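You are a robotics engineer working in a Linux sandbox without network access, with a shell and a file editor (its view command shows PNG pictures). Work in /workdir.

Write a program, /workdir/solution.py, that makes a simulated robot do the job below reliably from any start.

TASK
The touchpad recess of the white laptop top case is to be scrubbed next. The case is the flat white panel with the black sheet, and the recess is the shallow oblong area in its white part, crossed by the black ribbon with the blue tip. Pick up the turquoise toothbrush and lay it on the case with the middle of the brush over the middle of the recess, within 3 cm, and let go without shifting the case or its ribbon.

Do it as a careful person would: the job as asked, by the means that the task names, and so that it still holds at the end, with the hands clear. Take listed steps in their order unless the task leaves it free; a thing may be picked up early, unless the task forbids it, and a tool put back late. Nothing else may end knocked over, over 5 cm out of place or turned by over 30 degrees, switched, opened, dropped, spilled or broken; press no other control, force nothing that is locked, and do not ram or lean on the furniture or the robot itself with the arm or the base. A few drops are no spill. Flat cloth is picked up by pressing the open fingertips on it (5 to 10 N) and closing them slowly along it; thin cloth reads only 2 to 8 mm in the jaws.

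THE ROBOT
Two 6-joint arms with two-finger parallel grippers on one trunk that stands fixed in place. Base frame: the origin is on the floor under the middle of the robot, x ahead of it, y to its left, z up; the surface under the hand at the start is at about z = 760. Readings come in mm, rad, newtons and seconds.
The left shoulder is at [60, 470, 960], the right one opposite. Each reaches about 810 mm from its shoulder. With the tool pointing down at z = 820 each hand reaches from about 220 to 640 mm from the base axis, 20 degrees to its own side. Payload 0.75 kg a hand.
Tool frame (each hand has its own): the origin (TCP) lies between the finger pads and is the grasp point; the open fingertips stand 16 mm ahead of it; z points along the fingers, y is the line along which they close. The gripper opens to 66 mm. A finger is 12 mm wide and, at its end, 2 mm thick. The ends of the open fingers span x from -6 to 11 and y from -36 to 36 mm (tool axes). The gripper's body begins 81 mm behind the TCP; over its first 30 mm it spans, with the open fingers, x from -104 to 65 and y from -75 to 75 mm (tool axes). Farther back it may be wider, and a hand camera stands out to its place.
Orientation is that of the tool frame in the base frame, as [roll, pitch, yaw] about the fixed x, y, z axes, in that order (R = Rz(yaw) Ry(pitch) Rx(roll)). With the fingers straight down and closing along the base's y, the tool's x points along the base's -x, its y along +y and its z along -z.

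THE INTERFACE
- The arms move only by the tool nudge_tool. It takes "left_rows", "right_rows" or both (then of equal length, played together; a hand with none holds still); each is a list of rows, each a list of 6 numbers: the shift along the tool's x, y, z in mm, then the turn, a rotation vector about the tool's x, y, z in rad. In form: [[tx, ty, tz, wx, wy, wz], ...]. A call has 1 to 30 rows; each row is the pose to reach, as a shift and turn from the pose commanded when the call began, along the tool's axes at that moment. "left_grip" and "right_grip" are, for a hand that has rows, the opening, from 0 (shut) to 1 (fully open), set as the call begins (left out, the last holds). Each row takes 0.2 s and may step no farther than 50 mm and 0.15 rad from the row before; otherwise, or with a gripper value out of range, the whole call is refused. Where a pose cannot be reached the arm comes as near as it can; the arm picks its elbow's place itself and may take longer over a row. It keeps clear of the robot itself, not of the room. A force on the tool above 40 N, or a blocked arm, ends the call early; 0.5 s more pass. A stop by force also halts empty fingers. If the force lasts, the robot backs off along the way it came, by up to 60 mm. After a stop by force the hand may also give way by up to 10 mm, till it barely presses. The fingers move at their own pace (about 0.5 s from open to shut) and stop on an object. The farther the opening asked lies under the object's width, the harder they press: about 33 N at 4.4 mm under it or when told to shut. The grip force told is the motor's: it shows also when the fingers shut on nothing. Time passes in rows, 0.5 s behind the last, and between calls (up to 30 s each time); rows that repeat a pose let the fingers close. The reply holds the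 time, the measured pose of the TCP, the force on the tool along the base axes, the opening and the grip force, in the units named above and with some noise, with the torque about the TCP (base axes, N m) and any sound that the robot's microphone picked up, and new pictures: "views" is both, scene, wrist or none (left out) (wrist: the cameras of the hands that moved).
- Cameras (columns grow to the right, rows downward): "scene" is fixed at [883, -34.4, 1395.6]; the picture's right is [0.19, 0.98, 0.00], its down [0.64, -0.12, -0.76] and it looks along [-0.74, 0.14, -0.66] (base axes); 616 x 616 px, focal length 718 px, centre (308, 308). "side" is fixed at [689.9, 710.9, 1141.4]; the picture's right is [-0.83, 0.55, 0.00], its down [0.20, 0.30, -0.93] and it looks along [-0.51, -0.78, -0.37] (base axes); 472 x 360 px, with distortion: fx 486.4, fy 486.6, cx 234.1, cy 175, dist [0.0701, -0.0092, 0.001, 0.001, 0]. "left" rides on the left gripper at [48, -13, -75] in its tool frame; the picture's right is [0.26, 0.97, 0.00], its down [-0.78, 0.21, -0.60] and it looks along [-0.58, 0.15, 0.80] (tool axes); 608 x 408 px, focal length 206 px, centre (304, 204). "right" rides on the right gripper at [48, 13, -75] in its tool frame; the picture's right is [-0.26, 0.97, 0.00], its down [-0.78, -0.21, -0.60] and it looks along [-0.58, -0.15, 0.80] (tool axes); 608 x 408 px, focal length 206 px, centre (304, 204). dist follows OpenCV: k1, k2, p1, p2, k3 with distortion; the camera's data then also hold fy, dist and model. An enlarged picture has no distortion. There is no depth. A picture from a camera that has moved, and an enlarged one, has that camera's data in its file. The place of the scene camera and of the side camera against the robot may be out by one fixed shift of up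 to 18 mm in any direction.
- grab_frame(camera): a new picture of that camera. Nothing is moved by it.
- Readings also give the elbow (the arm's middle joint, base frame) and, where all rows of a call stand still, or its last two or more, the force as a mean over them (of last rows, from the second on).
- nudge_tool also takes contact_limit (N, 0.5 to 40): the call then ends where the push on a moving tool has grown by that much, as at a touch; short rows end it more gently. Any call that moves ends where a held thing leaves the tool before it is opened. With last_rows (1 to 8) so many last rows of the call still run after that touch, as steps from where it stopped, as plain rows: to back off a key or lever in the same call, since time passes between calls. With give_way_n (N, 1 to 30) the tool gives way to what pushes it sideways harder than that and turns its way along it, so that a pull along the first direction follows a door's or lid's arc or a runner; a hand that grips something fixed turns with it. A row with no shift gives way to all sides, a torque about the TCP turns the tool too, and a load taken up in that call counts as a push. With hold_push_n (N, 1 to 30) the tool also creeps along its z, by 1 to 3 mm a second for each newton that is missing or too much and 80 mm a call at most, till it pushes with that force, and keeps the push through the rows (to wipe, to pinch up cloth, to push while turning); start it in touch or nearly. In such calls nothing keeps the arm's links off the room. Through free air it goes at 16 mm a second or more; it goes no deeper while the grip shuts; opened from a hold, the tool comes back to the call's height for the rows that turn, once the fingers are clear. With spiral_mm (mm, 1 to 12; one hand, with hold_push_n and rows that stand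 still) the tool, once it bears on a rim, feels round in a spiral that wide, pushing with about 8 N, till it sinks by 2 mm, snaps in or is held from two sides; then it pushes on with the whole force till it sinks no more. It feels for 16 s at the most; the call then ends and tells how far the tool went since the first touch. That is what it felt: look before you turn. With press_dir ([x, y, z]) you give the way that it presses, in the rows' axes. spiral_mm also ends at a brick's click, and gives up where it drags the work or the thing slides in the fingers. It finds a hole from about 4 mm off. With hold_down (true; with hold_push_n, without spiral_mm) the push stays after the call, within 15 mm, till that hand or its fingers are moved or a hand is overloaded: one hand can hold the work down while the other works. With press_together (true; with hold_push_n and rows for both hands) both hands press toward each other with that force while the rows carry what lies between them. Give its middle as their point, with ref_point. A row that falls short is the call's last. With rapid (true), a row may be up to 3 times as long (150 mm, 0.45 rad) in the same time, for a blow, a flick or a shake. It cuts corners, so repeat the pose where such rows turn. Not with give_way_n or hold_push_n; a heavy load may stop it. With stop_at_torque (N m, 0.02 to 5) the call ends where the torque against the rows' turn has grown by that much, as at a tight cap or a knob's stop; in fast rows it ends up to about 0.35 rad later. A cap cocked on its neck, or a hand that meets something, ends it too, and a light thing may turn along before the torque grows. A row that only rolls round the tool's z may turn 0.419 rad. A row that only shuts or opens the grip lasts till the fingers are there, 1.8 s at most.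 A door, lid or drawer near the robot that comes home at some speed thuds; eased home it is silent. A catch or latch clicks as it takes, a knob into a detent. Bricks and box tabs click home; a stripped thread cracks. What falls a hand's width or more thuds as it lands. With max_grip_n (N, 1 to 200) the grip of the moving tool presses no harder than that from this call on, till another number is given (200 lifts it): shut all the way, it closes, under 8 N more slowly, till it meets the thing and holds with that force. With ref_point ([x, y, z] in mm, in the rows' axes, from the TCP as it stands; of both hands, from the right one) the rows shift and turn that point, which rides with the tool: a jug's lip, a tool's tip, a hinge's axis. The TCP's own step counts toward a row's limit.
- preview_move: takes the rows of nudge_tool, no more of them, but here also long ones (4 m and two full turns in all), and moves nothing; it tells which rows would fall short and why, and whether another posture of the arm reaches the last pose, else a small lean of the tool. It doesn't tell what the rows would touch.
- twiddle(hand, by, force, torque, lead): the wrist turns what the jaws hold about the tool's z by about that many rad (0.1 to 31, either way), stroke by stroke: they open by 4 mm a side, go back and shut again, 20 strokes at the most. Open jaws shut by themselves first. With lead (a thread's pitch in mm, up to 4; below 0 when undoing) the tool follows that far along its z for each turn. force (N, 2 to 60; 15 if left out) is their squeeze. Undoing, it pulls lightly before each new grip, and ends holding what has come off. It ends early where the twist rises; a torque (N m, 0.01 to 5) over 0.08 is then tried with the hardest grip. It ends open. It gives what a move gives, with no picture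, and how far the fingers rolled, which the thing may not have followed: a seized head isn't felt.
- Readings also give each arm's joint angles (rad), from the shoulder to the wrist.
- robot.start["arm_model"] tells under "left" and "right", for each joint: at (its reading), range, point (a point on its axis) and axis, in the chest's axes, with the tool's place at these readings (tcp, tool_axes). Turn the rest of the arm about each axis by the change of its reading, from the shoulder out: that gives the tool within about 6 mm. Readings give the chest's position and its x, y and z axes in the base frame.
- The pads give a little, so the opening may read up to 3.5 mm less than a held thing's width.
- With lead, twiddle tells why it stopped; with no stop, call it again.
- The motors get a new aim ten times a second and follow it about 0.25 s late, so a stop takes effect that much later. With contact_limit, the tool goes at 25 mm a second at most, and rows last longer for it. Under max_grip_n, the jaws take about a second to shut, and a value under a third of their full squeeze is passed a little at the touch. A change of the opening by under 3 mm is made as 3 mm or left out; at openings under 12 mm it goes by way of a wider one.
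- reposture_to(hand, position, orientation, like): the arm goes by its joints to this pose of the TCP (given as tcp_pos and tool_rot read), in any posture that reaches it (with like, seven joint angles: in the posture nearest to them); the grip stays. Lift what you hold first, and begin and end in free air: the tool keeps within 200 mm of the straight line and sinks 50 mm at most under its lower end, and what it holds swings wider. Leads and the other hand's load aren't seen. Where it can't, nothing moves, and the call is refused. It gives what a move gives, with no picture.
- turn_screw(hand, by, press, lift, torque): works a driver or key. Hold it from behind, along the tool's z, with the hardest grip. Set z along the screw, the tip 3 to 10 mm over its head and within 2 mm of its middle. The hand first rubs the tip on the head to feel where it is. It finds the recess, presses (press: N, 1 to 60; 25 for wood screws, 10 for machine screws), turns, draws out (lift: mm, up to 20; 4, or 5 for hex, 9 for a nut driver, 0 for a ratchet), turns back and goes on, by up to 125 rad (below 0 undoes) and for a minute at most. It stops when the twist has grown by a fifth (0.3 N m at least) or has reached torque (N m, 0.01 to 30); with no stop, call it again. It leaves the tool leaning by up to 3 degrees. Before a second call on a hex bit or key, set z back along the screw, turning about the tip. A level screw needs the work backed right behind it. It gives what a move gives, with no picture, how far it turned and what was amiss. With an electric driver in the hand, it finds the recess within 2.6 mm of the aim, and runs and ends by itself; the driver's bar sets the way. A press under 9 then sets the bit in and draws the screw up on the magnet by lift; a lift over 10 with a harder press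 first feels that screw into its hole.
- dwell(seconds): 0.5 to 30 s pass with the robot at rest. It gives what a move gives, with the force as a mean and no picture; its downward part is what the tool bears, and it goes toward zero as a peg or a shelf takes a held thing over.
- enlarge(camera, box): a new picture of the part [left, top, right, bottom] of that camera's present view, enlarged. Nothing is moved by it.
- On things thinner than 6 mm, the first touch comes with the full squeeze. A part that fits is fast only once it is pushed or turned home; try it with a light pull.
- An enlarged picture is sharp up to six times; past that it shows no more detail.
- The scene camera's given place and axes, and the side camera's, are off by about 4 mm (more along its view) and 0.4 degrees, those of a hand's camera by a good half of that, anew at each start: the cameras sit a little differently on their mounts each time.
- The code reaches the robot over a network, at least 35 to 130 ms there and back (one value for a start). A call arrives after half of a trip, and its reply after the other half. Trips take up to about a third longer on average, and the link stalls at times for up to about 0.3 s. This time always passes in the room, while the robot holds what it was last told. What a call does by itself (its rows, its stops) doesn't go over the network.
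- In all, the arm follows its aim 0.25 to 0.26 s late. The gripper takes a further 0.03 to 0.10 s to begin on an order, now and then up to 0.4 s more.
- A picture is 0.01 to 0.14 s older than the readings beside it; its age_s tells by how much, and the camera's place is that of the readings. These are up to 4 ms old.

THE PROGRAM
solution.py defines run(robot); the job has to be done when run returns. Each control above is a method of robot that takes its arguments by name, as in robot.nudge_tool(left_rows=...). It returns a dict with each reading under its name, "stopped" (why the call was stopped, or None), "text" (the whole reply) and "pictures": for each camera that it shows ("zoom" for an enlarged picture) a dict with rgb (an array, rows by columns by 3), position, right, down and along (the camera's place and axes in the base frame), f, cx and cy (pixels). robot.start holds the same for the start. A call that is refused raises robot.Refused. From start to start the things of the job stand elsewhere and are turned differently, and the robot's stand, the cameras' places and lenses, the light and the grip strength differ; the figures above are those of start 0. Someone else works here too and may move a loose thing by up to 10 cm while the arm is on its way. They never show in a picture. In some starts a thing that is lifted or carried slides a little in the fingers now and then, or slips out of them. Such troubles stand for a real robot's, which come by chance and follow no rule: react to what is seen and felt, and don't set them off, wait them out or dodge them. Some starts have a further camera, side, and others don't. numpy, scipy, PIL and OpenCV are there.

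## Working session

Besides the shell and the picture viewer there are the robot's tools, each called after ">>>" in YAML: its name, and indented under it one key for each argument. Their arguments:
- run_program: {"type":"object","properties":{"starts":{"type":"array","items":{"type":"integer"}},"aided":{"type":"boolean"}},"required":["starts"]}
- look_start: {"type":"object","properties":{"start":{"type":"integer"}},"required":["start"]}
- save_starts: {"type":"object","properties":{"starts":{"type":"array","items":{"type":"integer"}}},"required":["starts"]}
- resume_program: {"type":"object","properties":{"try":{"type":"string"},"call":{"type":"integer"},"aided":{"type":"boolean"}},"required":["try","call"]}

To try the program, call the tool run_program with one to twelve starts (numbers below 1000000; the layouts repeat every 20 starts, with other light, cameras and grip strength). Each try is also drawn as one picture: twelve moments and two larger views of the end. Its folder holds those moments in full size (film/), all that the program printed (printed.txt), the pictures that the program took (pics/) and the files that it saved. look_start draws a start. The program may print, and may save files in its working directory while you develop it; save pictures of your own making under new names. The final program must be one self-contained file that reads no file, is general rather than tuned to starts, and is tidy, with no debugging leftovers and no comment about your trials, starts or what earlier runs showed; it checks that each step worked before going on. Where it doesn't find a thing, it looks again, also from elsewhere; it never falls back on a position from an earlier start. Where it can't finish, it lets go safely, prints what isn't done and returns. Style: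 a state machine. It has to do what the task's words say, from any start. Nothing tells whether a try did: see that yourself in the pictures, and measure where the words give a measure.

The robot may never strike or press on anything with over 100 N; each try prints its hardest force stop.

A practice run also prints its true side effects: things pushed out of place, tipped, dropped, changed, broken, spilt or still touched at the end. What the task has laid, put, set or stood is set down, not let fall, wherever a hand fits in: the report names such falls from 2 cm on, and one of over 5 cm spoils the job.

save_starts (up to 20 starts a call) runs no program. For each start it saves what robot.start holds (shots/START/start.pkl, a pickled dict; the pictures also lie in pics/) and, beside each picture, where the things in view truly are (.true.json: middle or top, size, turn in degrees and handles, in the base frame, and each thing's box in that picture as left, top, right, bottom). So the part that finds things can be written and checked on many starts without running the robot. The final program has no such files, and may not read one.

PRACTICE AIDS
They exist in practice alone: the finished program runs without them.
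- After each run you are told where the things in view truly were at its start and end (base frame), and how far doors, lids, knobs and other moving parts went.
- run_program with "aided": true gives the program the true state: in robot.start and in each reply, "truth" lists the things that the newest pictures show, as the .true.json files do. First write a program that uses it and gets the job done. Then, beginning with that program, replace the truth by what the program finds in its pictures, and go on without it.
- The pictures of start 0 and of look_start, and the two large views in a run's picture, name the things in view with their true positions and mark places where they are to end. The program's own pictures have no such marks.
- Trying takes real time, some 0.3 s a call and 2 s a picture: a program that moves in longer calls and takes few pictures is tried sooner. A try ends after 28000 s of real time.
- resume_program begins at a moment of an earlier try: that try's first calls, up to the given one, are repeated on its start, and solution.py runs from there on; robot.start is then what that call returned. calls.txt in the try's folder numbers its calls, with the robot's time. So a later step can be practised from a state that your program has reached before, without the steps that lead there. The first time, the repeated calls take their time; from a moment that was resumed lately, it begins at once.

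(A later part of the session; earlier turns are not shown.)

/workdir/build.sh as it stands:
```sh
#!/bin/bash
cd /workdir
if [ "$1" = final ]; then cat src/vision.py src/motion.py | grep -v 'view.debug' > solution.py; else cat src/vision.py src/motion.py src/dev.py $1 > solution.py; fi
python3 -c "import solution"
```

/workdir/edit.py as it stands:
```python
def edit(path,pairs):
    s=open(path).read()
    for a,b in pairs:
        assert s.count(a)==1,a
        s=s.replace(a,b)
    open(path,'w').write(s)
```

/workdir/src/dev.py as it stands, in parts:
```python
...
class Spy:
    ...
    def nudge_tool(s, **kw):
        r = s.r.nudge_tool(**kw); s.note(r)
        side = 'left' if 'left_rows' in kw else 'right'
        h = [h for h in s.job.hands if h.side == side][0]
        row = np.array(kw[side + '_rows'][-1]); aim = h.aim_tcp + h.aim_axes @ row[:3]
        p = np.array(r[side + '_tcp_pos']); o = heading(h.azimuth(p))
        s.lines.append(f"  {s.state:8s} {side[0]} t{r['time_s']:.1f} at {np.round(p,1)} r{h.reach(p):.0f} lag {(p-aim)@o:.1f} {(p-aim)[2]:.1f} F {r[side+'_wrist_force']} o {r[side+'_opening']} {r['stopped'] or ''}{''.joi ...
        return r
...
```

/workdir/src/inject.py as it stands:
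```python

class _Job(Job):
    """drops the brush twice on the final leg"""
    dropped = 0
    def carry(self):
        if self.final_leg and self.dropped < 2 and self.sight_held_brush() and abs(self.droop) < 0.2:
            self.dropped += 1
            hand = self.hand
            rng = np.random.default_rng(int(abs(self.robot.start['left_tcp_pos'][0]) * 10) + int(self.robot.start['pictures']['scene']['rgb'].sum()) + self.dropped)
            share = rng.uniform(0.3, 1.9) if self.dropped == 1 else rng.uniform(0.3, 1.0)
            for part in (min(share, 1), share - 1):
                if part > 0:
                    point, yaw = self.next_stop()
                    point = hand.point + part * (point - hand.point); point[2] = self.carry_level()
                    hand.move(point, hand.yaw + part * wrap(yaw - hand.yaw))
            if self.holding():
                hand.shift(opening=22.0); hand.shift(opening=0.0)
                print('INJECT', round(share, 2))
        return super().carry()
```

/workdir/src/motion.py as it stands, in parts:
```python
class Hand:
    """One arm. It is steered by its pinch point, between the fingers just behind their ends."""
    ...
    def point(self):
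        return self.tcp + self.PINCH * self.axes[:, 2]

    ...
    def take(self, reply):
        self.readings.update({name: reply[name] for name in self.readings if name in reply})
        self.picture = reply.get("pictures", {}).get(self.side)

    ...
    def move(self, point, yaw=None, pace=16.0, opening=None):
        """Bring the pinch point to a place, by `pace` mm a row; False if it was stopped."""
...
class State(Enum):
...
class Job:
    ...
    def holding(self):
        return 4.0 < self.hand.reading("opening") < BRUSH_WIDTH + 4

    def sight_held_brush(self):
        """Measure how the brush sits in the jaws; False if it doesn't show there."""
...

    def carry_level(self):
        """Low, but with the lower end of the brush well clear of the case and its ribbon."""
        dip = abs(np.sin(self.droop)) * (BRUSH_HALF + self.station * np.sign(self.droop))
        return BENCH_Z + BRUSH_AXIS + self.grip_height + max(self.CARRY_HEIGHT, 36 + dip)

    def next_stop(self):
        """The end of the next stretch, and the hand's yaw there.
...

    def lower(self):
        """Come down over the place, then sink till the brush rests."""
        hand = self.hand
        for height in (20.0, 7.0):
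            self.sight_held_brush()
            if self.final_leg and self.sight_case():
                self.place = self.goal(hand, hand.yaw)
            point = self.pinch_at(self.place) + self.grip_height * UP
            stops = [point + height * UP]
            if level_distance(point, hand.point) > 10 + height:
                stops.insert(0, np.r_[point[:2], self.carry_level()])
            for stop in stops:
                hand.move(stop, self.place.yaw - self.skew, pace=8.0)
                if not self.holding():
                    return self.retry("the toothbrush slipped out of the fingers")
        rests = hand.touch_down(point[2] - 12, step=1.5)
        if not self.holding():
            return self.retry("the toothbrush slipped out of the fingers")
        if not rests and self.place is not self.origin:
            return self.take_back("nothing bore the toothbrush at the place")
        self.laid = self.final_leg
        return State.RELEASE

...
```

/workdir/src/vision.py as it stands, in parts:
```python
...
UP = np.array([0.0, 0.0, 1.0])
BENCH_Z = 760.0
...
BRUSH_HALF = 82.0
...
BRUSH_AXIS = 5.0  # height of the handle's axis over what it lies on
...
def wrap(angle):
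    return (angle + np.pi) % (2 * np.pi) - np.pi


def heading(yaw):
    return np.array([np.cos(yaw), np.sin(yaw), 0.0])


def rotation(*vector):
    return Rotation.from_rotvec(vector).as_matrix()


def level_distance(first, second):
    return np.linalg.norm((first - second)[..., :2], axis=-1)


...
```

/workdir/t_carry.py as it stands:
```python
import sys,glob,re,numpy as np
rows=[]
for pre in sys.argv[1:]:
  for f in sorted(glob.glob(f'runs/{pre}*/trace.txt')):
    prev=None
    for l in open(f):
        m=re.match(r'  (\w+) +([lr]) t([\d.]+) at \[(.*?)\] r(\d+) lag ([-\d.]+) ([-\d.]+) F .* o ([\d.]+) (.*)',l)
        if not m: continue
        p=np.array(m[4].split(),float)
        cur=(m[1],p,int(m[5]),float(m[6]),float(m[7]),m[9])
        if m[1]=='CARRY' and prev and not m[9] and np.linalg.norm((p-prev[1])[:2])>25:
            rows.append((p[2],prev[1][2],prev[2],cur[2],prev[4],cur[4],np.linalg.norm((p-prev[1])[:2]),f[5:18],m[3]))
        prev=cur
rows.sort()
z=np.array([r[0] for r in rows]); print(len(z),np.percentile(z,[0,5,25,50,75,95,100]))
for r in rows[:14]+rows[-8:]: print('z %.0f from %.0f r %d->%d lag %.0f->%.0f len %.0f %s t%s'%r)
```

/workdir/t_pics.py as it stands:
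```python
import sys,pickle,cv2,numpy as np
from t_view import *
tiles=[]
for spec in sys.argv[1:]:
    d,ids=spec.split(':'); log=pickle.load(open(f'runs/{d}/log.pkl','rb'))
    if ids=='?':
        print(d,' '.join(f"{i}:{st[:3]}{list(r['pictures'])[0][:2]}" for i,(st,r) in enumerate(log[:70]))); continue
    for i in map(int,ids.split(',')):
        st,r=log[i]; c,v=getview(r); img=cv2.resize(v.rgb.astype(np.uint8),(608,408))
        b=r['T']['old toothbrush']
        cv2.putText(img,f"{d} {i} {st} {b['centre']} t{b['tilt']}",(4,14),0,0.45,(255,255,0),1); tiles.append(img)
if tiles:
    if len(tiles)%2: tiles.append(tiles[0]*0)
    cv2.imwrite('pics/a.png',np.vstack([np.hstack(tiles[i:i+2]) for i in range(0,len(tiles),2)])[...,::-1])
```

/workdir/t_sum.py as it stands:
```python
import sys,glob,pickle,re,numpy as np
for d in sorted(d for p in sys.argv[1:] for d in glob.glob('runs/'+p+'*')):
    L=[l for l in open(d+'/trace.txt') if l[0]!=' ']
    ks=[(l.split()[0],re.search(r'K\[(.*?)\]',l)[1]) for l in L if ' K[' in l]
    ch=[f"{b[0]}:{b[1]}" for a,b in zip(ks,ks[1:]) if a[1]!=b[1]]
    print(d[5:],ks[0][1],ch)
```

>>> run_program:
  starts: [250,251,252,253,254,255]
  aided: true

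```text
start 250: the program ran to its end; ended at 217 s after 200 calls; force stops 0; side effects: none; picture: runs/028_start250/film.png
truly, at the start (base frame, mm): old toothbrush middle [388.0, 264.0, 768.0], turned -90.0 degrees; touchpad recess top [398.0, -121.0, 767.0], turned -90.0 degrees; keyboard ribbon middle [381.0, -116.0, 769.0], its own corners [[330.0, -104.0, 766.0], [330.0, -128.0, 766.0], [433.0, -128.0, 768.0], [433.0, -104.0, 768.0]], 100% lying open; laptop top case middle [446.0, -99.0, 767.0], turned -90.0 degrees; touchpad bracket middle [598.0, 102.0, 762.0], turned -94.0 degrees; screw tray middle [663.0, 310.0, 776.0], turned -109.0 degrees; yellow warning plate middle [700.0, 292.0, 765.0], turned -132.0 degrees; coin cell middle [691.0, 373.0, 766.0], turned -90.0 degrees; laptop fan middle [549.0, -348.0, 772.0], turned to -0.0 degrees (shut 0.0, open 360.0); memory module middle [790.0, 270.0, 868.0], turned -93.0 degrees; top tower drawer middle [815.0, 265.0, 967.0], slid to 0.0 (shut 0.0, open 95.0); antistatic wrap middle [822.0, 231.0, 993.0], its own corners [[770.0, 320.0, 1005.0], [733.0, 187.0, 961.0], [872.0, 169.0, 933.0], [908.0, 293.0, 995.0]], 70% lying open; fourth tower drawer middle [815.0, 263.0, 920.0], slid to 0.0 (shut 0.0, open 95.0); memory module middle [815.0, 270.0, 915.0], turned -85.0 degrees; pink pry tool middle [769.0, 245.0, 774.0], turned -90.0 degrees; drawer tower middle [815.0, 262.0, 881.0], turned -90.0 degrees
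truly, at the end (base frame, mm): old toothbrush middle [395.0, -124.0, 774.0], turned -90.0 degrees; touchpad recess top [398.0, -121.0, 767.0], turned -90.0 degrees; keyboard ribbon middle [382.0, -115.0, 768.0], its own corners [[330.0, -102.0, 770.0], [330.0, -126.0, 770.0], [433.0, -128.0, 768.0], [433.0, -104.0, 768.0]], 100% lying open; laptop top case middle [446.0, -98.0, 767.0], turned -90.0 degrees; laptop fan middle [549.0, -348.0, 772.0], turned to -0.0 degrees (shut 0.0, open 360.0); opened laptop middle [567.0, -443.0, 769.0], turned -100.0 degrees; hard drive middle [604.0, -382.0, 778.0], turned -78.0 degrees
truly, parts that move: laptop fan turns from 0 (shut) to 360 (open) degrees: -0 at the start, -0 to -0 on the way, -0 at the end; top tower drawer slides from 0 (shut) to 95 (open) mm: 0 at the start, 0 to 0 on the way, 0 at the end; fourth tower drawer slides from 0 (shut) to 95 (open) mm: 0 at the start, 0 to 0 on the way, 0 at the end; second tower drawer slides from 0 (shut) to 95 (open) mm: 56 at the start, 56 to 56 on the way, 56 at the end; bottom tower drawer slides from 0 (shut) to 95 (open) mm: 0 at the start, 0 to 0 on the way, 0 at the end
INJECT 1.39
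Trying again: the toothbrush slipped out of the fingers.
INJECT 0.51
Trying again: the toothbrush slipped out of the fingers.
The brush's middle lies 12 mm from the middle of the recess.
The brush's middle lies 13 mm from the middle of the recess.
Done: the toothbrush lies over the touchpad recess, and the hands are clear.

start 251: the program ran to its end; ended at 191 s after 200 calls; force stops 0; side effects: none; picture: runs/028_start251/film.png
truly, at the start (base frame, mm): old toothbrush middle [364.0, 227.0, 768.0], turned -90.0 degrees; touchpad recess top [398.0, -121.0, 767.0], turned -90.0 degrees; keyboard ribbon middle [381.0, -116.0, 769.0], its own corners [[330.0, -104.0, 766.0], [330.0, -128.0, 766.0], [433.0, -128.0, 768.0], [433.0, -104.0, 768.0]], 100% lying open; laptop top case middle [446.0, -99.0, 767.0], turned -90.0 degrees; laptop fan middle [549.0, -348.0, 772.0], turned to -0.0 degrees (shut 0.0, open 360.0); touchpad bracket middle [598.0, 102.0, 762.0], turned -94.0 degrees; screw tray middle [663.0, 310.0, 776.0], turned -109.0 degrees; hard drive middle [604.0, -382.0, 778.0], turned -78.0 degrees; red precision screwdriver middle [691.0, -171.0, 769.0], turned 86.0 degrees; buzzer disc middle [704.0, 266.0, 765.0], turned -91.0 degrees; woven work mat middle [723.0, -50.0, 761.0], turned -92.0 degrees; opened laptop middle [567.0, -443.0, 769.0], turned -100.0 degrees
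truly, at the end (base frame, mm): old toothbrush middle [400.0, -120.0, 775.0], turned -89.0 degrees; touchpad recess top [398.0, -122.0, 767.0], turned -90.0 degrees; keyboard ribbon middle [381.0, -115.0, 768.0], its own corners [[330.0, -102.0, 770.0], [329.0, -126.0, 770.0], [432.0, -128.0, 768.0], [432.0, -104.0, 768.0]], 100% lying open; laptop top case middle [445.0, -99.0, 767.0], turned -90.0 degrees; laptop fan middle [549.0, -348.0, 772.0], turned to -0.0 degrees (shut 0.0, open 360.0); opened laptop middle [567.0, -443.0, 769.0], turned -100.0 degrees; hard drive middle [604.0, -382.0, 778.0], turned -78.0 degrees; touchpad bracket middle [598.0, 102.0, 762.0], turned -94.0 degrees
truly, parts that move: laptop fan turns from 0 (shut) to 360 (open) degrees: -0 at the start, -0 to -0 on the way, -0 at the end; laptop lid turns from 0 (shut) to 130 (open) degrees: 108.5 at the start, 108.5 to 108.5 on the way, 108.5 at the end; second tower drawer slides from 0 (shut) to 95 (open) mm: 56 at the start, 56 to 56 on the way, 56 at the end; bottom tower drawer slides from 0 (shut) to 95 (open) mm: 0 at the start, 0 to 0 on the way, 0 at the end
Trying again: the toothbrush is not where it was.
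INJECT 1.69
Trying again: the toothbrush slipped out of the fingers.
INJECT 0.35
Trying again: the toothbrush slipped out of the fingers.
The brush's middle lies 2 mm from the middle of the recess.
The brush's middle lies 2 mm from the middle of the recess.
Done: the toothbrush lies over the touchpad recess, and the hands are clear.

start 252: the program ran to its end; ended at 245 s after 244 calls; force stops 0; side effects: old toothbrush was let fall 4 cm into its place; picture: runs/028_start252/film.png
truly, at the start (base frame, mm): old toothbrush middle [340.0, 265.0, 768.0], turned -90.0 degrees; touchpad recess top [398.0, -121.0, 767.0], turned -90.0 degrees; keyboard ribbon middle [381.0, -116.0, 769.0], its own corners [[330.0, -104.0, 766.0], [330.0, -128.0, 766.0], [433.0, -128.0, 768.0], [433.0, -104.0, 768.0]], 100% lying open; laptop top case middle [446.0, -99.0, 767.0], turned -90.0 degrees; screw tray middle [663.0, 310.0, 776.0], turned -109.0 degrees; coin cell middle [691.0, 373.0, 766.0], turned -90.0 degrees; yellow warning plate middle [700.0, 293.0, 765.0], turned -132.0 degrees; touchpad bracket middle [598.0, 102.0, 762.0], turned -94.0 degrees; microfibre cloth middle [568.0, 618.0, 763.0], its own corners [[479.0, 700.0, 763.0], [486.0, 534.0, 763.0], [652.0, 538.0, 763.0], [646.0, 704.0, 763.0]], 100% lying open; memory module middle [790.0, 270.0, 868.0], turned -93.0 degrees; cartridge fuse middle [681.0, 548.0, 763.0], turned -101.0 degrees; 9 V battery middle [730.0, 500.0, 784.0], turned -82.0 degrees; memory module middle [815.0, 270.0, 915.0], turned -85.0 degrees; fourth tower drawer middle [815.0, 263.0, 920.0], slid to 0.0 (shut 0.0, open 95.0); antistatic wrap middle [822.0, 232.0, 993.0], its own corners [[770.0,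 321.0, 1005.0], [733.0, 187.0, 961.0], [872.0, 169.0, 933.0], [908.0, 294.0, 995.0]], 70% lying open; drawer tower middle [815.0, 262.0, 881.0], turned -90.0 degrees
truly, at the end (base frame, mm): old toothbrush middle [393.0, -128.0, 774.0], turned -91.0 degrees; touchpad recess top [398.0, -130.0, 767.0], turned -89.0 degrees; keyboard ribbon middle [381.0, -125.0, 768.0], its own corners [[330.0, -113.0, 767.0], [330.0, -137.0, 767.0], [433.0, -136.0, 768.0], [432.0, -112.0, 768.0]], 100% lying open; laptop top case middle [445.0, -107.0, 767.0], turned -89.0 degrees; laptop fan middle [549.0, -348.0, 772.0], turned to -0.0 degrees (shut 0.0, open 360.0); opened laptop middle [567.0, -443.0, 769.0], turned -100.0 degrees; hard drive middle [604.0, -382.0, 778.0], turned -78.0 degrees
truly, parts that move: fourth tower drawer slides from 0 (shut) to 95 (open) mm: 0 at the start, 0 to 0 on the way, 0 at the end; laptop fan turns from 0 (shut) to 360 (open) degrees: -0 at the start, -0 to -0 on the way, -0 at the end; laptop lid turns from 0 (shut) to 130 (open) degrees: 108.5 at the start, 108.5 to 108.5 on the way, 108.5 at the end
INJECT 1.64
Trying again: the toothbrush slipped out of the fingers.
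INJECT 0.37
Trying again: the toothbrush slipped out of the fingers.
Trying again: the toothbrush has sagged in the fingers.
The brush's middle lies 3 mm from the middle of the recess.
The brush's middle lies 2 mm from the middle of the recess.
Done: the toothbrush lies over the touchpad recess, and the hands are clear.

start 253: the program ran to its end; ended at 210 s after 201 calls; force stops 0; side effects: none; picture: runs/028_start253/film.png
truly, at the start (base frame, mm): old toothbrush middle [288.0, 94.0, 768.0], turned -90.0 degrees; touchpad recess top [398.0, -121.0, 767.0], turned -90.0 degrees; touchpad bracket middle [598.0, 102.0, 762.0], turned -94.0 degrees; keyboard ribbon middle [381.0, -116.0, 769.0], its own corners [[330.0, -104.0, 766.0], [330.0, -128.0, 766.0], [433.0, -128.0, 768.0], [433.0, -104.0, 768.0]], 100% lying open; laptop top case middle [446.0, -99.0, 767.0], turned -90.0 degrees; screw tray middle [663.0, 310.0, 776.0], turned -109.0 degrees; laptop fan middle [549.0, -348.0, 772.0], turned to -0.0 degrees (shut 0.0, open 360.0); woven work mat middle [723.0, -50.0, 761.0], turned -92.0 degrees; memory module middle [790.0, 270.0, 868.0], turned -93.0 degrees; pink pry tool middle [769.0, 245.0, 774.0], turned -90.0 degrees; desoldering pump middle [814.0, 189.0, 840.0], turned -167.0 degrees; antistatic wrap middle [822.0, 231.0, 993.0], its own corners [[770.0, 320.0, 1005.0], [733.0, 187.0, 961.0], [872.0, 169.0, 933.0], [908.0, 293.0, 995.0]], 70% lying open; fourth tower drawer middle [815.0, 263.0, 920.0], slid to 0.0 (shut 0.0, open 95.0); memory module middle [815.0, 270.0, 915.0], turned -85.0 degrees; blue pry tool middle [789.0, 235.0, 774.0], turned -87.0 degrees; drawer tower middle [815.0, 262.0, 881.0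], turned -90.0 degrees
truly, at the end (base frame, mm): old toothbrush middle [406.0, -117.0, 773.0], turned -91.0 degrees; touchpad recess top [398.0, -121.0, 767.0], turned -90.0 degrees; keyboard ribbon middle [381.0, -116.0, 768.0], its own corners [[330.0, -104.0, 767.0], [330.0, -128.0, 767.0], [433.0, -128.0, 768.0], [433.0, -104.0, 768.0]], 100% lying open; laptop top case middle [445.0, -99.0, 767.0], turned -90.0 degrees; laptop fan middle [549.0, -348.0, 772.0], turned to -0.0 degrees (shut 0.0, open 360.0); opened laptop middle [567.0, -443.0, 769.0], turned -100.0 degrees; hard drive middle [604.0, -382.0, 778.0], turned -78.0 degrees; touchpad bracket middle [598.0, 102.0, 762.0], turned -94.0 degrees
truly, parts that move: laptop fan turns from 0 (shut) to 360 (open) degrees: -0 at the start, -0 to -0 on the way, -0 at the end; fourth tower drawer slides from 0 (shut) to 95 (open) mm: 0 at the start, 0 to 0 on the way, 0 at the end; laptop lid turns from 0 (shut) to 130 (open) degrees: 108.5 at the start, 108.5 to 108.5 on the way, 108.5 at the end
INJECT 0.33
Trying again: the toothbrush slipped out of the fingers.
INJECT 0.56
Trying again: the toothbrush slipped out of the fingers.
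The brush's middle lies 4 mm from the middle of the recess.
The brush's middle lies 5 mm from the middle of the recess.
Done: the toothbrush lies over the touchpad recess, and the hands are clear.

start 254: the program ran to its end; ended at 205 s after 206 calls; force stops 0; side effects: none; picture: runs/028_start254/film.png
truly, at the start (base frame, mm): old toothbrush middle [308.0, 159.0, 768.0], turned -90.0 degrees; touchpad recess top [398.0, -171.0, 767.0], turned -90.0 degrees; keyboard ribbon middle [381.0, -166.0, 769.0], its own corners [[330.0, -154.0, 766.0], [330.0, -178.0, 766.0], [433.0, -178.0, 768.0], [433.0, -154.0, 768.0]], 100% lying open; laptop top case middle [446.0, -149.0, 767.0], turned -90.0 degrees; laptop fan middle [549.0, -398.0, 772.0], turned to -0.0 degrees (shut 0.0, open 360.0); touchpad bracket middle [598.0, 52.0, 762.0], turned -94.0 degrees; red precision screwdriver middle [691.0, -221.0, 769.0], turned 86.0 degrees; woven work mat middle [723.0, -100.0, 761.0], turned -92.0 degrees; hard drive middle [604.0, -432.0, 778.0], turned -78.0 degrees; orange precision screwdriver middle [709.0, -276.0, 768.0], turned 99.0 degrees; opened laptop middle [567.0, -493.0, 769.0], turned -100.0 degrees; screw tray middle [663.0, 260.0, 776.0], turned -109.0 degrees; vibration motor middle [686.0, 214.0, 767.0], turned -177.0 degrees
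truly, at the end (base frame, mm): old toothbrush middle [400.0, -169.0, 774.0], turned -90.0 degrees; touchpad recess top [398.0, -171.0, 767.0], turned -90.0 degrees; keyboard ribbon middle [381.0, -166.0, 768.0], its own corners [[330.0, -154.0, 768.0], [330.0, -178.0, 768.0], [433.0, -178.0, 768.0], [433.0, -154.0, 768.0]], 100% lying open; laptop top case middle [446.0, -149.0, 767.0], turned -90.0 degrees; laptop fan middle [549.0, -398.0, 772.0], turned to -0.0 degrees (shut 0.0, open 360.0); opened laptop middle [567.0, -493.0, 769.0], turned -100.0 degrees; hard drive middle [604.0, -432.0, 778.0], turned -78.0 degrees
truly, parts that move: laptop fan turns from 0 (shut) to 360 (open) degrees: -0 at the start, -0 to -0 on the way, -0 at the end
Trying again: the toothbrush is not where it was.
INJECT 0.35
Trying again: the toothbrush slipped out of the fingers.
INJECT 0.32
Trying again: the toothbrush slipped out of the fingers.
The brush's middle lies 3 mm from the middle of the recess.
The brush's middle lies 1 mm from the middle of the recess.
Done: the toothbrush lies over the touchpad recess, and the hands are clear.

start 255: the program ran to its end; ended at 219 s after 205 calls; force stops 0; side effects: none; picture: runs/028_start255/film.png
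truly, at the start (base frame, mm): old toothbrush middle [404.0, 302.0, 768.0], turned -90.0 degrees; touchpad recess top [448.0, -71.0, 767.0], turned -90.0 degrees; keyboard ribbon middle [431.0, -66.0, 769.0], its own corners [[380.0, -54.0, 766.0], [380.0, -78.0, 766.0], [483.0, -78.0, 768.0], [483.0, -54.0, 768.0]], 100% lying open; laptop top case middle [496.0, -49.0, 767.0], turned -90.0 degrees; screw tray middle [713.0, 360.0, 776.0], turned -109.0 degrees; touchpad bracket middle [648.0, 152.0, 762.0], turned -94.0 degrees; microfibre cloth middle [618.0, 668.0, 763.0], its own corners [[529.0, 750.0, 763.0], [536.0, 584.0, 763.0], [702.0, 588.0, 763.0], [696.0, 754.0, 763.0]], 100% lying open
truly, at the end (base frame, mm): old toothbrush middle [448.0, -72.0, 771.0], turned -91.0 degrees; touchpad recess top [448.0, -71.0, 767.0], turned -90.0 degrees; keyboard ribbon middle [431.0, -65.0, 769.0], its own corners [[380.0, -54.0, 766.0], [380.0, -78.0, 766.0], [483.0, -77.0, 768.0], [483.0, -53.0, 768.0]], 100% lying open; laptop fan middle [599.0, -298.0, 772.0], turned to -0.0 degrees (shut 0.0, open 360.0); laptop top case middle [496.0, -48.0, 767.0], turned -90.0 degrees; opened laptop middle [617.0, -393.0, 769.0], turned -100.0 degrees; hard drive middle [654.0, -332.0, 778.0], turned -78.0 degrees
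truly, parts that move: laptop fan turns from 0 (shut) to 360 (open) degrees: -0 at the start, -0 to -0 on the way, -0 at the end
INJECT 0.75
Trying again: the toothbrush slipped out of the fingers.
INJECT 0.42
Trying again: the toothbrush slipped out of the fingers.
The brush's middle lies 4 mm from the middle of the recess.
The brush's middle lies 5 mm from the middle of the recess.
Done: the toothbrush lies over the touchpad recess, and the hands are clear.
```

```bash
cd /workdir && python3 t_sum.py 028; python3 t_carry.py 027 028
```

```text
028_start250 446, -99 ['LOWER>RELEASE:446, -98']
028_start251 446, -99 ['GRIP>CARRY:445, -99']
028_start252 446, -99 ['GRIP>CARRY:445, -99', 'LOWER>RELEASE:445, -108', 'LOWER>RELEASE:445, -107']
028_start253 446, -99 ['RELEASE>WITHDRAW:445, -99']
028_start254 446, -149 []
028_start255 496, -49 ['LOWER>RELEASE:496, -48']
36 [815.3  815.75 818.45 821.1  825.75 839.2  839.9 ]
z 815 from 819 r 371->423 lag -11->2 len 167 028_start255/ t35.8
z 816 from 819 r 527->552 lag -18->4 len 37 028_start255/ t173.8
z 816 from 818 r 540->555 lag -19->4 len 56 028_start255/ t101.3
z 816 from 818 r 445->449 lag -14->4 len 54 028_start254/ t167.9
z 816 from 820 r 334->401 lag -9->1 len 146 028_start252/ t34.2
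z 817 from 820 r 367->421 lag -11->2 len 129 028_start251/ t32.1
z 817 from 820 r 410->509 lag -11->4 len 124 028_start253/ t35.6
z 818 from 824 r 488->493 lag -17->1 len 49 027_start247/ t113.2
z 818 from 815 r 423->538 lag 2->-0 len 179 028_start255/ t39.7
z 818 from 816 r 449->466 lag 4->4 len 50 028_start254/ t171.2
z 818 from 822 r 360->392 lag -10->2 len 176 027_start244/ t36.3
z 819 from 816 r 552->592 lag 4->4 len 51 028_start255/ t177.3
z 819 from 821 r 371->436 lag -9->5 len 97 028_start254/ t32.3
z 820 from 816 r 401->511 lag 1->0 len 159 028_start252/ t37.7
z 829 from 825 r 391->389 lag -10->-6 len 137 027_start247/ t41.2
z 830 from 822 r 501->507 lag -20->-16 len 148 027_start244/ t99.2
z 833 from 820 r 436->439 lag -14->-13 len 26 028_start254/ t135.6
z 834 from 839 r 370->414 lag -10->2 len 157 028_start250/ t38.4
z 837 from 834 r 414->519 lag 2->1 len 170 028_start250/ t42.1
z 839 from 819 r 512->509 lag -17->-14 len 97 028_start252/ t96.3
z 840 from 839 r 509->509 lag -14->-10 len 29 028_start252/ t98.5
z 840 from 818 r 514->506 lag -17->-11 len 104 028_start250/ t108.2
```

```bash
cd /workdir && grep -v '^  ' runs/028_start252/trace.txt | cut -c1-170 | sed -n '10,34p'; awk '/sagged|CARRY>LOWER/{f=1} f' runs/028_start252/trace.txt | head -16 | cut -c1-150; grep -B3 -A1 't96.3' runs/028_start252/trace.txt | cut -c1-150;  python3 t_pics.py '028_start252:?' | tr ' ' '\n' | tail -22 | tr '\n' ' '
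```

```text
SURVEY>APPROACH r t63 pt[ 282 -297  983] tilt[ 3 -1] B[259 -39]95 m0.94 C[ 383 -113  769]-0 m0.95 P[ 383 -113]90 |true [273, -38, 768] -86 0 K[446, -99] R[330, -104, 766]
APPROACH>ALIGN r t73 pt[256  -8 855] tilt[1 0] C[ 389 -119  768]-3 m0.91 |true [273, -38, 768] -86 0
ALIGN>GRIP r t79 pt[266   0 774] tilt[1 0] B[269 -35]93 m0.99 |true [273, -38, 768] -86 0
GRIP>CARRY r t93 pt[265   0 808] tilt[1 0] s35 dr0/-0 sk1 gh0.6 o14.8 |true [271, -37, 801] -85 10 K[446, -99] R[330, -104, 766]
CARRY>WITHDRAW r t101 pt[371 -67 829] tilt[1 0] s35 dr11/-0 sk1 gh0.6 o0.0 |true [382, -102, 773] -62 92
WITHDRAW>SURVEY r t103 pt[369 -70 848] tilt[1 0] |true [382, -102, 773] -62 92
SURVEY>APPROACH r t103 pt[370 -70 848] tilt[3 0] B[ 385 -100]116 m0.96 C[ 383 -113  768]-0 m0.84 P[ 383 -113]90 |true [382, -102, 773] -62 92 K[446, -99] R[330, -104, 770
APPROACH>ALIGN r t106 pt[370 -68 864] tilt[3 0] C[ 397 -120  774]-1 m0.90 |true [382, -102, 773] -62 92
ALIGN>GRIP r t112 pt[379 -86 782] tilt[3 0] B[ 385 -102]116 m0.97 |true [382, -102, 773] -62 92
GRIP>CARRY r t130 pt[378 -88 808] tilt[3 0] s13 dr0/-9 sk2 gh1.3 o7.4 |true [383, -103, 808] -62 89 K[445, -99] R[330, -104, 766]
CARRY>WITHDRAW r t134 pt[383 -94 814] tilt[3 0] s3 dr-3/-9 sk2 gh1.3 o0.0 |true [385, -109, 773] -73 92
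WITHDRAW>SURVEY r t136 pt[382 -94 851] tilt[3 0] |true [385, -109, 773] -73 92
SURVEY>APPROACH r t136 pt[382 -94 851] tilt[2 0] B[ 388 -108]106 m0.96 C[ 397 -120  771]-2 m0.91 P[ 397 -113]88 |true [385, -109, 773] -73 92 K[445, -99] R[330, -104, 770
APPROACH>ALIGN r t139 pt[382 -83 867] tilt[2 0] C[ 397 -120  772]-1 m0.91 |true [385, -109, 773] -73 92
ALIGN>GRIP r t145 pt[381 -83 783] tilt[2 0] B[ 387 -108]106 m0.97 |true [385, -109, 773] -73 92
GRIP>CARRY r t163 pt[380 -83 807] tilt[2 0] s23 dr0/-6 sk1 gh0.4 o7.4 |true [385, -108, 797] -73 90 K[445, -99] R[330, -104, 766]
CARRY>LOWER r t163 pt[380 -83 807] tilt[2 0] s24 dr26/-6 sk0 gh0.4 o7.4 |true [385, -108, 797] -73 90
LOWER>RELEASE r t173 pt[379 -86 775] tilt[2 0] s24 dr17/-6 sk1 gh0.4 o7.0 |true [384, -112, 773] -72 89 K[445, -108] R[329, -114, 770]
RELEASE>WITHDRAW r t182 pt[379 -87 779] tilt[2 0] |true [384, -112, 773] -73 90 K[445, -108] R[329, -114, 769]
WITHDRAW>SURVEY r t186 pt[378 -86 855] tilt[2 0] |true [384, -112, 773] -73 90
SURVEY>APPROACH r t186 pt[378 -86 855] tilt[2 0] B[ 388 -112]106 m0.96 C[ 396 -129  772]-1 m0.92 P[ 396 -122]89 |true [384, -112, 773] -73 90 K[445, -108] R[329, -114, 76
APPROACH>ALIGN r t188 pt[379 -86 862] tilt[2 0] C[ 397 -129  772]-1 m0.92 |true [384, -112, 773] -73 90
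ALIGN>GRIP r t194 pt[381 -86 781] tilt[2 0] B[ 386 -112]106 m0.97 |true [384, -112, 773] -73 90
GRIP>CARRY r t211 pt[379 -86 809] tilt[2 0] s24 dr0/-6 sk1 gh1.6 o7.4 |true [385, -112, 809] -73 89 K[445, -108] R[330, -114, 766]
CARRY>AIM r t213 pt[395 -98 810] tilt[2 0] s23 dr0/-6 sk1 gh1.6 o7.4 |true [393, -124, 810] -90 89
CARRY>LOWER r t163 pt[380 -83 807] tilt[2 0] s24 dr26/-6 sk0 gh0.4 o7.4 |true [385, -108, 797] -73 90
  LOWER    r t165.2 at [380.1 -84.1 806.9] r501 lag 5.4 10.5 F [3.2, 5.0, 6.4] o 7.0 
  LOWER    r t167.0 at [378.7 -85.8 791.5] r499 lag 4.8 11.6 F [3.7, 4.6, 6.9] o 7.0 
  LOWER    r t168.2 at [378.9 -85.7 789. ] r499 lag 5.0 10.6 F [2.5, 4.0, 6.3] o 7.0 
  LOWER    r t169.4 at [378.4 -86.1 787.1] r499 lag 4.4 10.2 F [-2.2, -1.4, 6.3] o 7.4 
  LOWER    r t170.6 at [378.4 -86.3 785.6] r499 lag 4.2 10.2 F [-4.4, -4.2, 6.8] o 7.4 
  LOWER    r t171.8 at [378.7 -86.2 785.5] r499 lag 4.5 11.6 F [3.7, 4.0, 10.9] o 7.0 
  LOWER    r t172.6 at [378.7 -86.1 785.5] r499 lag 4.5 6.6 F [0.1, 1.4, 4.0] o 7.0 
LOWER>RELEASE r t173 pt[379 -86 775] tilt[2 0] s24 dr17/-6 sk1 gh0.4 o7.0 |true [384, -112, 773] -72 89 K[445, -108] R[329, -114, 770]
  RELEASE  r t173.4 at [378.3 -86.6 785.6] r498 lag 2.1 1.7 F [9.7, 12.8, 4.1] o 7.0 
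  RELEASE  r t174.2 at [378.3 -86.6 785.7] r498 lag 1.4 -0.2 F [4.1, 5.1, 0.9] o 7.0 
  RELEASE  r t175.0 at [377.9 -87.2 785.6] r498 lag -0.0 -2.3 F [-3.0, -3.8, -2.0] o 7.0 
  RELEASE  r t175.8 at [377.9 -87.2 785.7] r498 lag -0.7 -4.2 F [5.3, 7.9, -2.3] o 7.0 
  RELEASE  r t176.6 at [378.1 -87.7 785.8] r497 lag -1.6 -6.1 F [-1.4, -0.5, -4.4] o 7.0 
  RELEASE  r t177.4 at [377.9 -87.9 785.6] r497 lag -2.6 -8.3 F [12.8, 15.1, -4.1] o 7.0 
  RELEASE  r t178.2 at [377.9 -88.  785.7] r497 lag -3.3 -10.2 F [7.2, 8.4, -6.0] o 7.0 
  GRIP     r t91.0 at [265.5  -1.4 776.6] r512 lag -1.7 -5.6 F [-0.1, -0.3, -0.3] o 14.8 
  GRIP     r t93.2 at [265.1  -0.5 818.8] r512 lag -5.4 -16.9 F [0.0, -0.9, -8.6] o 14.8 
GRIP>CARRY r t93 pt[265   0 808] tilt[1 0] s35 dr0/-0 sk1 gh0.6 o14.8 |true [271, -37, 801] -85 10 K[446, -99] R[330, -104, 766]
  CARRY    r t96.3 at [347.8 -50.3 839.1] r509 lag -1.7 -13.6 F [5.7, 8.3, -6.2] o 14.8 
  CARRY    r t98.5 at [370.7 -67.3 839.5] r509 lag -1.2 -9.9 F [4.4, 6.3, -5.3] o 14.8 
47:LOWri 48:SURsc 49:SURsi 50:SURle 51:SURri 52:APPri 53:ALIri 54:ALIri 55:GRIri 56:GRIri 57:GRIri 58:CARri 59:CARri 60:LOWri 61:SURsc 62:SURsi 63:SURle 64:SURri 65:SURsc 66:SURsi 67:SURle 68:SURri 
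```

```bash
cd /workdir && python3 - <<'EOF'
from edit import edit
edit('src/motion.py',[('''    def carry_level(self):
        """Low, but with the lower end of the brush well clear of the case and its ribbon."""
        dip = abs(np.sin(self.droop)) * (BRUSH_HALF + self.station * np.sign(self.droop))
        return BENCH_Z + BRUSH_AXIS + self.grip_height + max(self.CARRY_HEIGHT, 36 + dip)
''','''    def low_end(self):
        """How far the held brush's lower end is from the fingers, and how far it hangs under them."""
        length = BRUSH_HALF + self.station * np.sign(self.droop)
        return length, length * abs(np.sin(self.droop))

    def carry_level(self):
        """Low, but with the lower end of the brush well clear of the case and its ribbon."""
        _, dip = self.low_end()
        return BENCH_Z + BRUSH_AXIS + self.grip_height + max(self.CARRY_HEIGHT, 36 + dip)
'''),
('''    def lower(self):
''','''    def way_down(self, point, height):
        """Stops and yaws down to a height over a point.

        A sagging brush swings down about its lower end, which would else skid and drag the case.
        """
        here, yaw = self.hand.point, self.place.yaw - self.skew
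        length, dip = self.low_end()
        far = level_distance(point, here) > 10 + height
        if not far and dip < 24:
            return [(point + height * UP, yaw)]
        top = max(here[2], self.carry_level() if far else point[2] + dip + 6)
        stops = [(np.r_[here[:2], top], self.hand.yaw)]
        for rise in (top - point[2], max(dip, height), height):
            inset = np.sign(self.droop) * (length - np.sqrt(length ** 2 - min(rise, dip) ** 2))
            stops.append((point + rise * UP - inset * heading(self.place.yaw), yaw))
        return stops

    def lower(self):
'''),
('''            stops = [point + height * UP]
            if level_distance(point, hand.point) > 10 + height:
                stops.insert(0, np.r_[point[:2], self.carry_level()])
            for stop in stops:
                hand.move(stop, self.place.yaw - self.skew, pace=8.0)
''','''            for stop, yaw in self.way_down(point, height):
                hand.move(stop, yaw, pace=8.0)
''')])
EOF
cat > src/inject5.py <<'EOF'

class _Job(Job):
    """lets the brush sag over the case"""
    sagged = 0
    def choose_grip(self):
        super().choose_grip()
        if not self.sagged and self.brush.middle[1] < 60:
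            self.station = 60.0
    def aim(self):
        if self.final_leg and not self.sagged:
            self.sagged = 1
            h = self.hand
            h.move(h.point + 25 * UP)
            for force in (6, 4, 3, 2.4, 2, 1.6, 1.3, 1):
                h.take(self.robot.nudge_tool(**{h.side + '_rows': [[0] * 6] * 2, h.side + '_grip': 0.0}, max_grip_n=force))
                if not self.holding(): break
                self.sight_held_brush()
                if abs(self.droop) > 0.25: break
            h.take(self.robot.nudge_tool(**{h.side + '_rows': [[0] * 6] * 2, h.side + '_grip': 0.0}, max_grip_n=200))
            print('INJECT', force, round(self.droop, 2))
            return State.CARRY
        return super().aim()
EOF
./build.sh src/inject.py
```

```text
(no output)
```

>>> run_program:
  starts: [252]
  aided: true

```text
start 252: the program ran to its end; ended at 273 s after 277 calls; force stops 0; side effects: none; picture: runs/029_start252/film.png
truly, at the start (base frame, mm): old toothbrush middle [340.0, 265.0, 768.0], turned -90.0 degrees; touchpad recess top [398.0, -121.0, 767.0], turned -90.0 degrees; keyboard ribbon middle [381.0, -116.0, 769.0], its own corners [[330.0, -104.0, 766.0], [330.0, -128.0, 766.0], [433.0, -128.0, 768.0], [433.0, -104.0, 768.0]], 100% lying open; laptop top case middle [446.0, -99.0, 767.0], turned -90.0 degrees; screw tray middle [663.0, 310.0, 776.0], turned -109.0 degrees; coin cell middle [691.0, 373.0, 766.0], turned -90.0 degrees; yellow warning plate middle [700.0, 293.0, 765.0], turned -132.0 degrees; touchpad bracket middle [598.0, 102.0, 762.0], turned -94.0 degrees; microfibre cloth middle [568.0, 618.0, 763.0], its own corners [[479.0, 700.0, 763.0], [486.0, 534.0, 763.0], [652.0,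 538.0, 763.0], [646.0, 704.0, 763.0]], 100% lying open; memory module middle [790.0, 270.0, 868.0], turned -93.0 degrees; cartridge fuse middle [681.0, 548.0, 763.0], turned -101.0 degrees; 9 V battery middle [730.0, 500.0, 784.0], turned -82.0 degrees; memory module middle [815.0, 270.0, 915.0], turned -85.0 degrees; fourth tower drawer middle [815.0, 263.0, 920.0], slid to 0.0 (shut 0.0, open 95.0); antistatic wrap middle [822.0, 232.0, 993.0], its own corners [[770.0, 321.0, 1005.0], [733.0, 187.0, 961.0], [872.0, 169.0, 933.0], [908.0, 294.0, 995.0]], 70% lying open; drawer tower middle [815.0, 262.0, 881.0], turned -90.0 degrees
truly, at the end (base frame, mm): old toothbrush middle [397.0, -122.0, 775.0], turned -90.0 degrees; touchpad recess top [398.0, -121.0, 767.0], turned -90.0 degrees; keyboard ribbon middle [381.0, -115.0, 768.0], its own corners [[330.0, -102.0, 771.0], [330.0, -126.0, 770.0], [432.0, -128.0, 768.0], [432.0, -104.0, 768.0]], 100% lying open; laptop top case middle [445.0, -99.0, 767.0], turned -90.0 degrees; laptop fan middle [549.0, -348.0, 772.0], turned to -0.0 degrees (shut 0.0, open 360.0); opened laptop middle [567.0, -443.0, 769.0], turned -100.0 degrees; hard drive middle [604.0, -382.0, 778.0], turned -78.0 degrees
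truly, parts that move: fourth tower drawer slides from 0 (shut) to 95 (open) mm: 0 at the start, 0 to 0 on the way, 0 at the end; laptop fan turns from 0 (shut) to 360 (open) degrees: -0 at the start, -0 to -0 on the way, -0 at the end; laptop lid turns from 0 (shut) to 130 (open) degrees: 108.5 at the start, 108.5 to 108.5 on the way, 108.5 at the end
Trying again: the toothbrush is no longer under the hand.
INJECT 1.64
Trying again: the toothbrush slipped out of the fingers.
INJECT 0.37
Trying again: the toothbrush slipped out of the fingers.
The right hand was stopped: stopped in row 6 (right hand): the held thing left the tool; the commanded pose is now the measured one
Trying again: the toothbrush slipped out of the fingers.
The right hand was stopped: stopped in row 6 (right hand): the held thing left the tool; the commanded pose is now the measured one
Trying again: the toothbrush slipped out of the fingers.
The brush's middle lies 1 mm from the middle of the recess.
The brush's middle lies 1 mm from the middle of the recess.
Done: the toothbrush lies over the touchpad recess, and the hands are clear.
```

```bash
cd /workdir && python3 t_sum.py 029; ./build.sh src/inject5.py
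```

```text
029_start252 446, -99 ['GRIP>CARRY:446, -98', 'GRIP>CARRY:445, -98', 'SURVEY>APPROACH:446, -98', 'GRIP>CARRY:445, -99', 'LOWER>RELEASE:445, -98', 'RELEASE>WITHDRAW:445, -99']
```

>>> run_program:
  starts: [255,253]
  aided: true

```text
start 255: the program ran to its end; ended at 171 s after 157 calls; force stops 0; side effects: none; picture: runs/030_start255/film.png
truly, at the start (base frame, mm): old toothbrush middle [404.0, 302.0, 768.0], turned -90.0 degrees; touchpad recess top [448.0, -71.0, 767.0], turned -90.0 degrees; keyboard ribbon middle [431.0, -66.0, 769.0], its own corners [[380.0, -54.0, 766.0], [380.0, -78.0, 766.0], [483.0, -78.0, 768.0], [483.0, -54.0, 768.0]], 100% lying open; laptop top case middle [496.0, -49.0, 767.0], turned -90.0 degrees; screw tray middle [713.0, 360.0, 776.0], turned -109.0 degrees; touchpad bracket middle [648.0, 152.0, 762.0], turned -94.0 degrees; microfibre cloth middle [618.0, 668.0, 763.0], its own corners [[529.0, 750.0, 763.0], [536.0, 584.0, 763.0], [702.0, 588.0, 763.0], [696.0, 754.0, 763.0]], 100% lying open
truly, at the end (base frame, mm): old toothbrush middle [450.0, -71.0, 774.0], turned -90.0 degrees; touchpad recess top [448.0, -71.0, 767.0], turned -90.0 degrees; keyboard ribbon middle [432.0, -66.0, 768.0], its own corners [[380.0, -54.0, 768.0], [380.0, -78.0, 768.0], [483.0, -78.0, 768.0], [483.0, -54.0, 768.0]], 100% lying open; laptop fan middle [599.0, -298.0, 772.0], turned to -0.0 degrees (shut 0.0, open 360.0); laptop top case middle [496.0, -48.0, 767.0], turned -90.0 degrees; opened laptop middle [617.0, -393.0, 769.0], turned -100.0 degrees; hard drive middle [654.0, -332.0, 778.0], turned -78.0 degrees
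truly, parts that move: laptop fan turns from 0 (shut) to 360 (open) degrees: -0 at the start, -0 to -0 on the way, -0 at the end
INJECT 1 0.2
The brush's middle lies 2 mm from the middle of the recess.
The brush's middle lies 2 mm from the middle of the recess.
Done: the toothbrush lies over the touchpad recess, and the hands are clear.

start 253: the program ran to its end; ended at 160 s after 150 calls; force stops 0; side effects: none; picture: runs/030_start253/film.png
truly, at the start (base frame, mm): old toothbrush middle [288.0, 94.0, 768.0], turned -90.0 degrees; touchpad recess top [398.0, -121.0, 767.0], turned -90.0 degrees; touchpad bracket middle [598.0, 102.0, 762.0], turned -94.0 degrees; keyboard ribbon middle [381.0, -116.0, 769.0], its own corners [[330.0, -104.0, 766.0], [330.0, -128.0, 766.0], [433.0, -128.0, 768.0], [433.0, -104.0, 768.0]], 100% lying open; laptop top case middle [446.0, -99.0, 767.0], turned -90.0 degrees; screw tray middle [663.0, 310.0, 776.0], turned -109.0 degrees; laptop fan middle [549.0, -348.0, 772.0], turned to -0.0 degrees (shut 0.0, open 360.0); woven work mat middle [723.0, -50.0, 761.0], turned -92.0 degrees; memory module middle [790.0, 270.0, 868.0], turned -93.0 degrees; pink pry tool middle [769.0, 245.0, 774.0], turned -90.0 degrees; desoldering pump middle [814.0, 189.0, 840.0], turned -167.0 degrees; antistatic wrap middle [822.0, 231.0, 993.0], its own corners [[770.0, 320.0, 1005.0], [733.0, 187.0, 961.0], [872.0, 169.0, 933.0], [908.0, 293.0, 995.0]], 70% lying open; fourth tower drawer middle [815.0, 263.0, 920.0], slid to 0.0 (shut 0.0, open 95.0); memory module middle [815.0, 270.0, 915.0], turned -85.0 degrees; blue pry tool middle [789.0, 235.0, 774.0], turned -87.0 degrees; drawer tower middle [815.0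, 262.0, 881.0], turned -90.0 degrees
truly, at the end (base frame, mm): old toothbrush middle [404.0, -120.0, 774.0], turned -91.0 degrees; touchpad recess top [398.0, -121.0, 767.0], turned -90.0 degrees; keyboard ribbon middle [382.0, -116.0, 768.0], its own corners [[330.0, -104.0, 768.0], [330.0, -128.0, 768.0], [433.0, -128.0, 768.0], [433.0, -104.0, 768.0]], 100% lying open; laptop top case middle [446.0, -99.0, 767.0], turned -90.0 degrees; laptop fan middle [549.0, -348.0, 772.0], turned to -0.0 degrees (shut 0.0, open 360.0); opened laptop middle [567.0, -443.0, 769.0], turned -100.0 degrees; hard drive middle [604.0, -382.0, 778.0], turned -78.0 degrees; touchpad bracket middle [598.0, 102.0, 762.0], turned -94.0 degrees
truly, parts that move: laptop fan turns from 0 (shut) to 360 (open) degrees: -0 at the start, -0 to -0 on the way, -0 at the end; fourth tower drawer slides from 0 (shut) to 95 (open) mm: 0 at the start, 0 to 0 on the way, 0 at the end; laptop lid turns from 0 (shut) to 130 (open) degrees: 108.5 at the start, 108.5 to 108.5 on the way, 108.5 at the end
INJECT 1 0.0
The brush's middle lies 6 mm from the middle of the recess.
The brush's middle lies 6 mm from the middle of the recess.
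Done: the toothbrush lies over the touchpad recess, and the hands are clear.
```

```bash
cd /workdir && python3 t_sum.py 030; for f in runs/029*/trace.txt runs/030*/trace.txt; do grep -v '^  ' $f | grep -A1 '>LOWER r' | cut -c1-150; done
```

```text
030_start253 446, -99 []
030_start255 496, -49 ['LOWER>RELEASE:496, -48']
AIM>LOWER r t239 pt[399 -78 813] tilt[2 1] C[ 396 -120  769]-1 m0.93 P[ 396 -120]89 |true [401, -114, 815] -89 1 K[445, -99] R[330, -102, 770]
LOWER>RELEASE r t254 pt[397 -87 771] tilt[2 1] s34 dr3/-0 sk1 gh1.0 o14.8 |true [398, -122, 774] -89 2 K[445, -98] R[330, -102, 770]
AIM>LOWER r t121 pt[404 -78 842] tilt[2 0] C[ 403 -117  769]2 m0.92 P[ 403 -117]92 |true [403, -138, 842] -92 1 K[446, -99] R[330, -104, 766]
LOWER>RELEASE r t136 pt[402 -60 774] tilt[1 0] s57 dr0/-0 sk-4 gh2.1 o13.2 |true [404, -119, 776] -89 1 K[446, -99] R[330, -104, 767]
AIM>LOWER r t128 pt[455  -5 839] tilt[0 2] C[447 -72 764]-2 m0.92 P[447 -72]88 |true [458, -63, 830] -86 13 K[496, -49] R[380, -54, 766]
LOWER>RELEASE r t146 pt[448 -11 774] tilt[0 3] s62 dr9/3 sk2 gh1.0 o12.2 |true [447, -70, 775] -90 4 K[496, -48] R[380, -54, 770]
```

```bash
cd /workdir && cat > src/inject6.py <<'EOF'

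_posture = Hand.posture
Hand.pitch = 0.0
Hand.posture = lambda self, point, yaw: _posture(self, point, yaw) @ rotation(0, self.pitch, 0)
class _Job(Job):
    """a strong sag over the case, imitated by pitching the hand"""
    sagged = 0
    def carry(self):
        h = self.hand
        if self.final_leg and not self.sagged:
            self.sagged = 1
            point, yaw = self.next_stop()
            h.move(np.r_[point[:2], self.carry_level() + 20], yaw)
            point, yaw = self.next_stop()
            h.move(np.r_[(h.point + 0.7 * (point - h.point))[:2], self.carry_level() + 20], h.yaw + 0.7 * wrap(yaw - h.yaw))
            h.pitch = 0.45
            h.move(h.point)
            self.sight_held_brush()
            print('INJECT', round(self.droop, 2))
        return super().carry()
    def withdraw(self):
        r = super().withdraw(); self.hand.pitch = 0.0
        return r
EOF
./build.sh src/inject6.py
```

```text
(no output)
```

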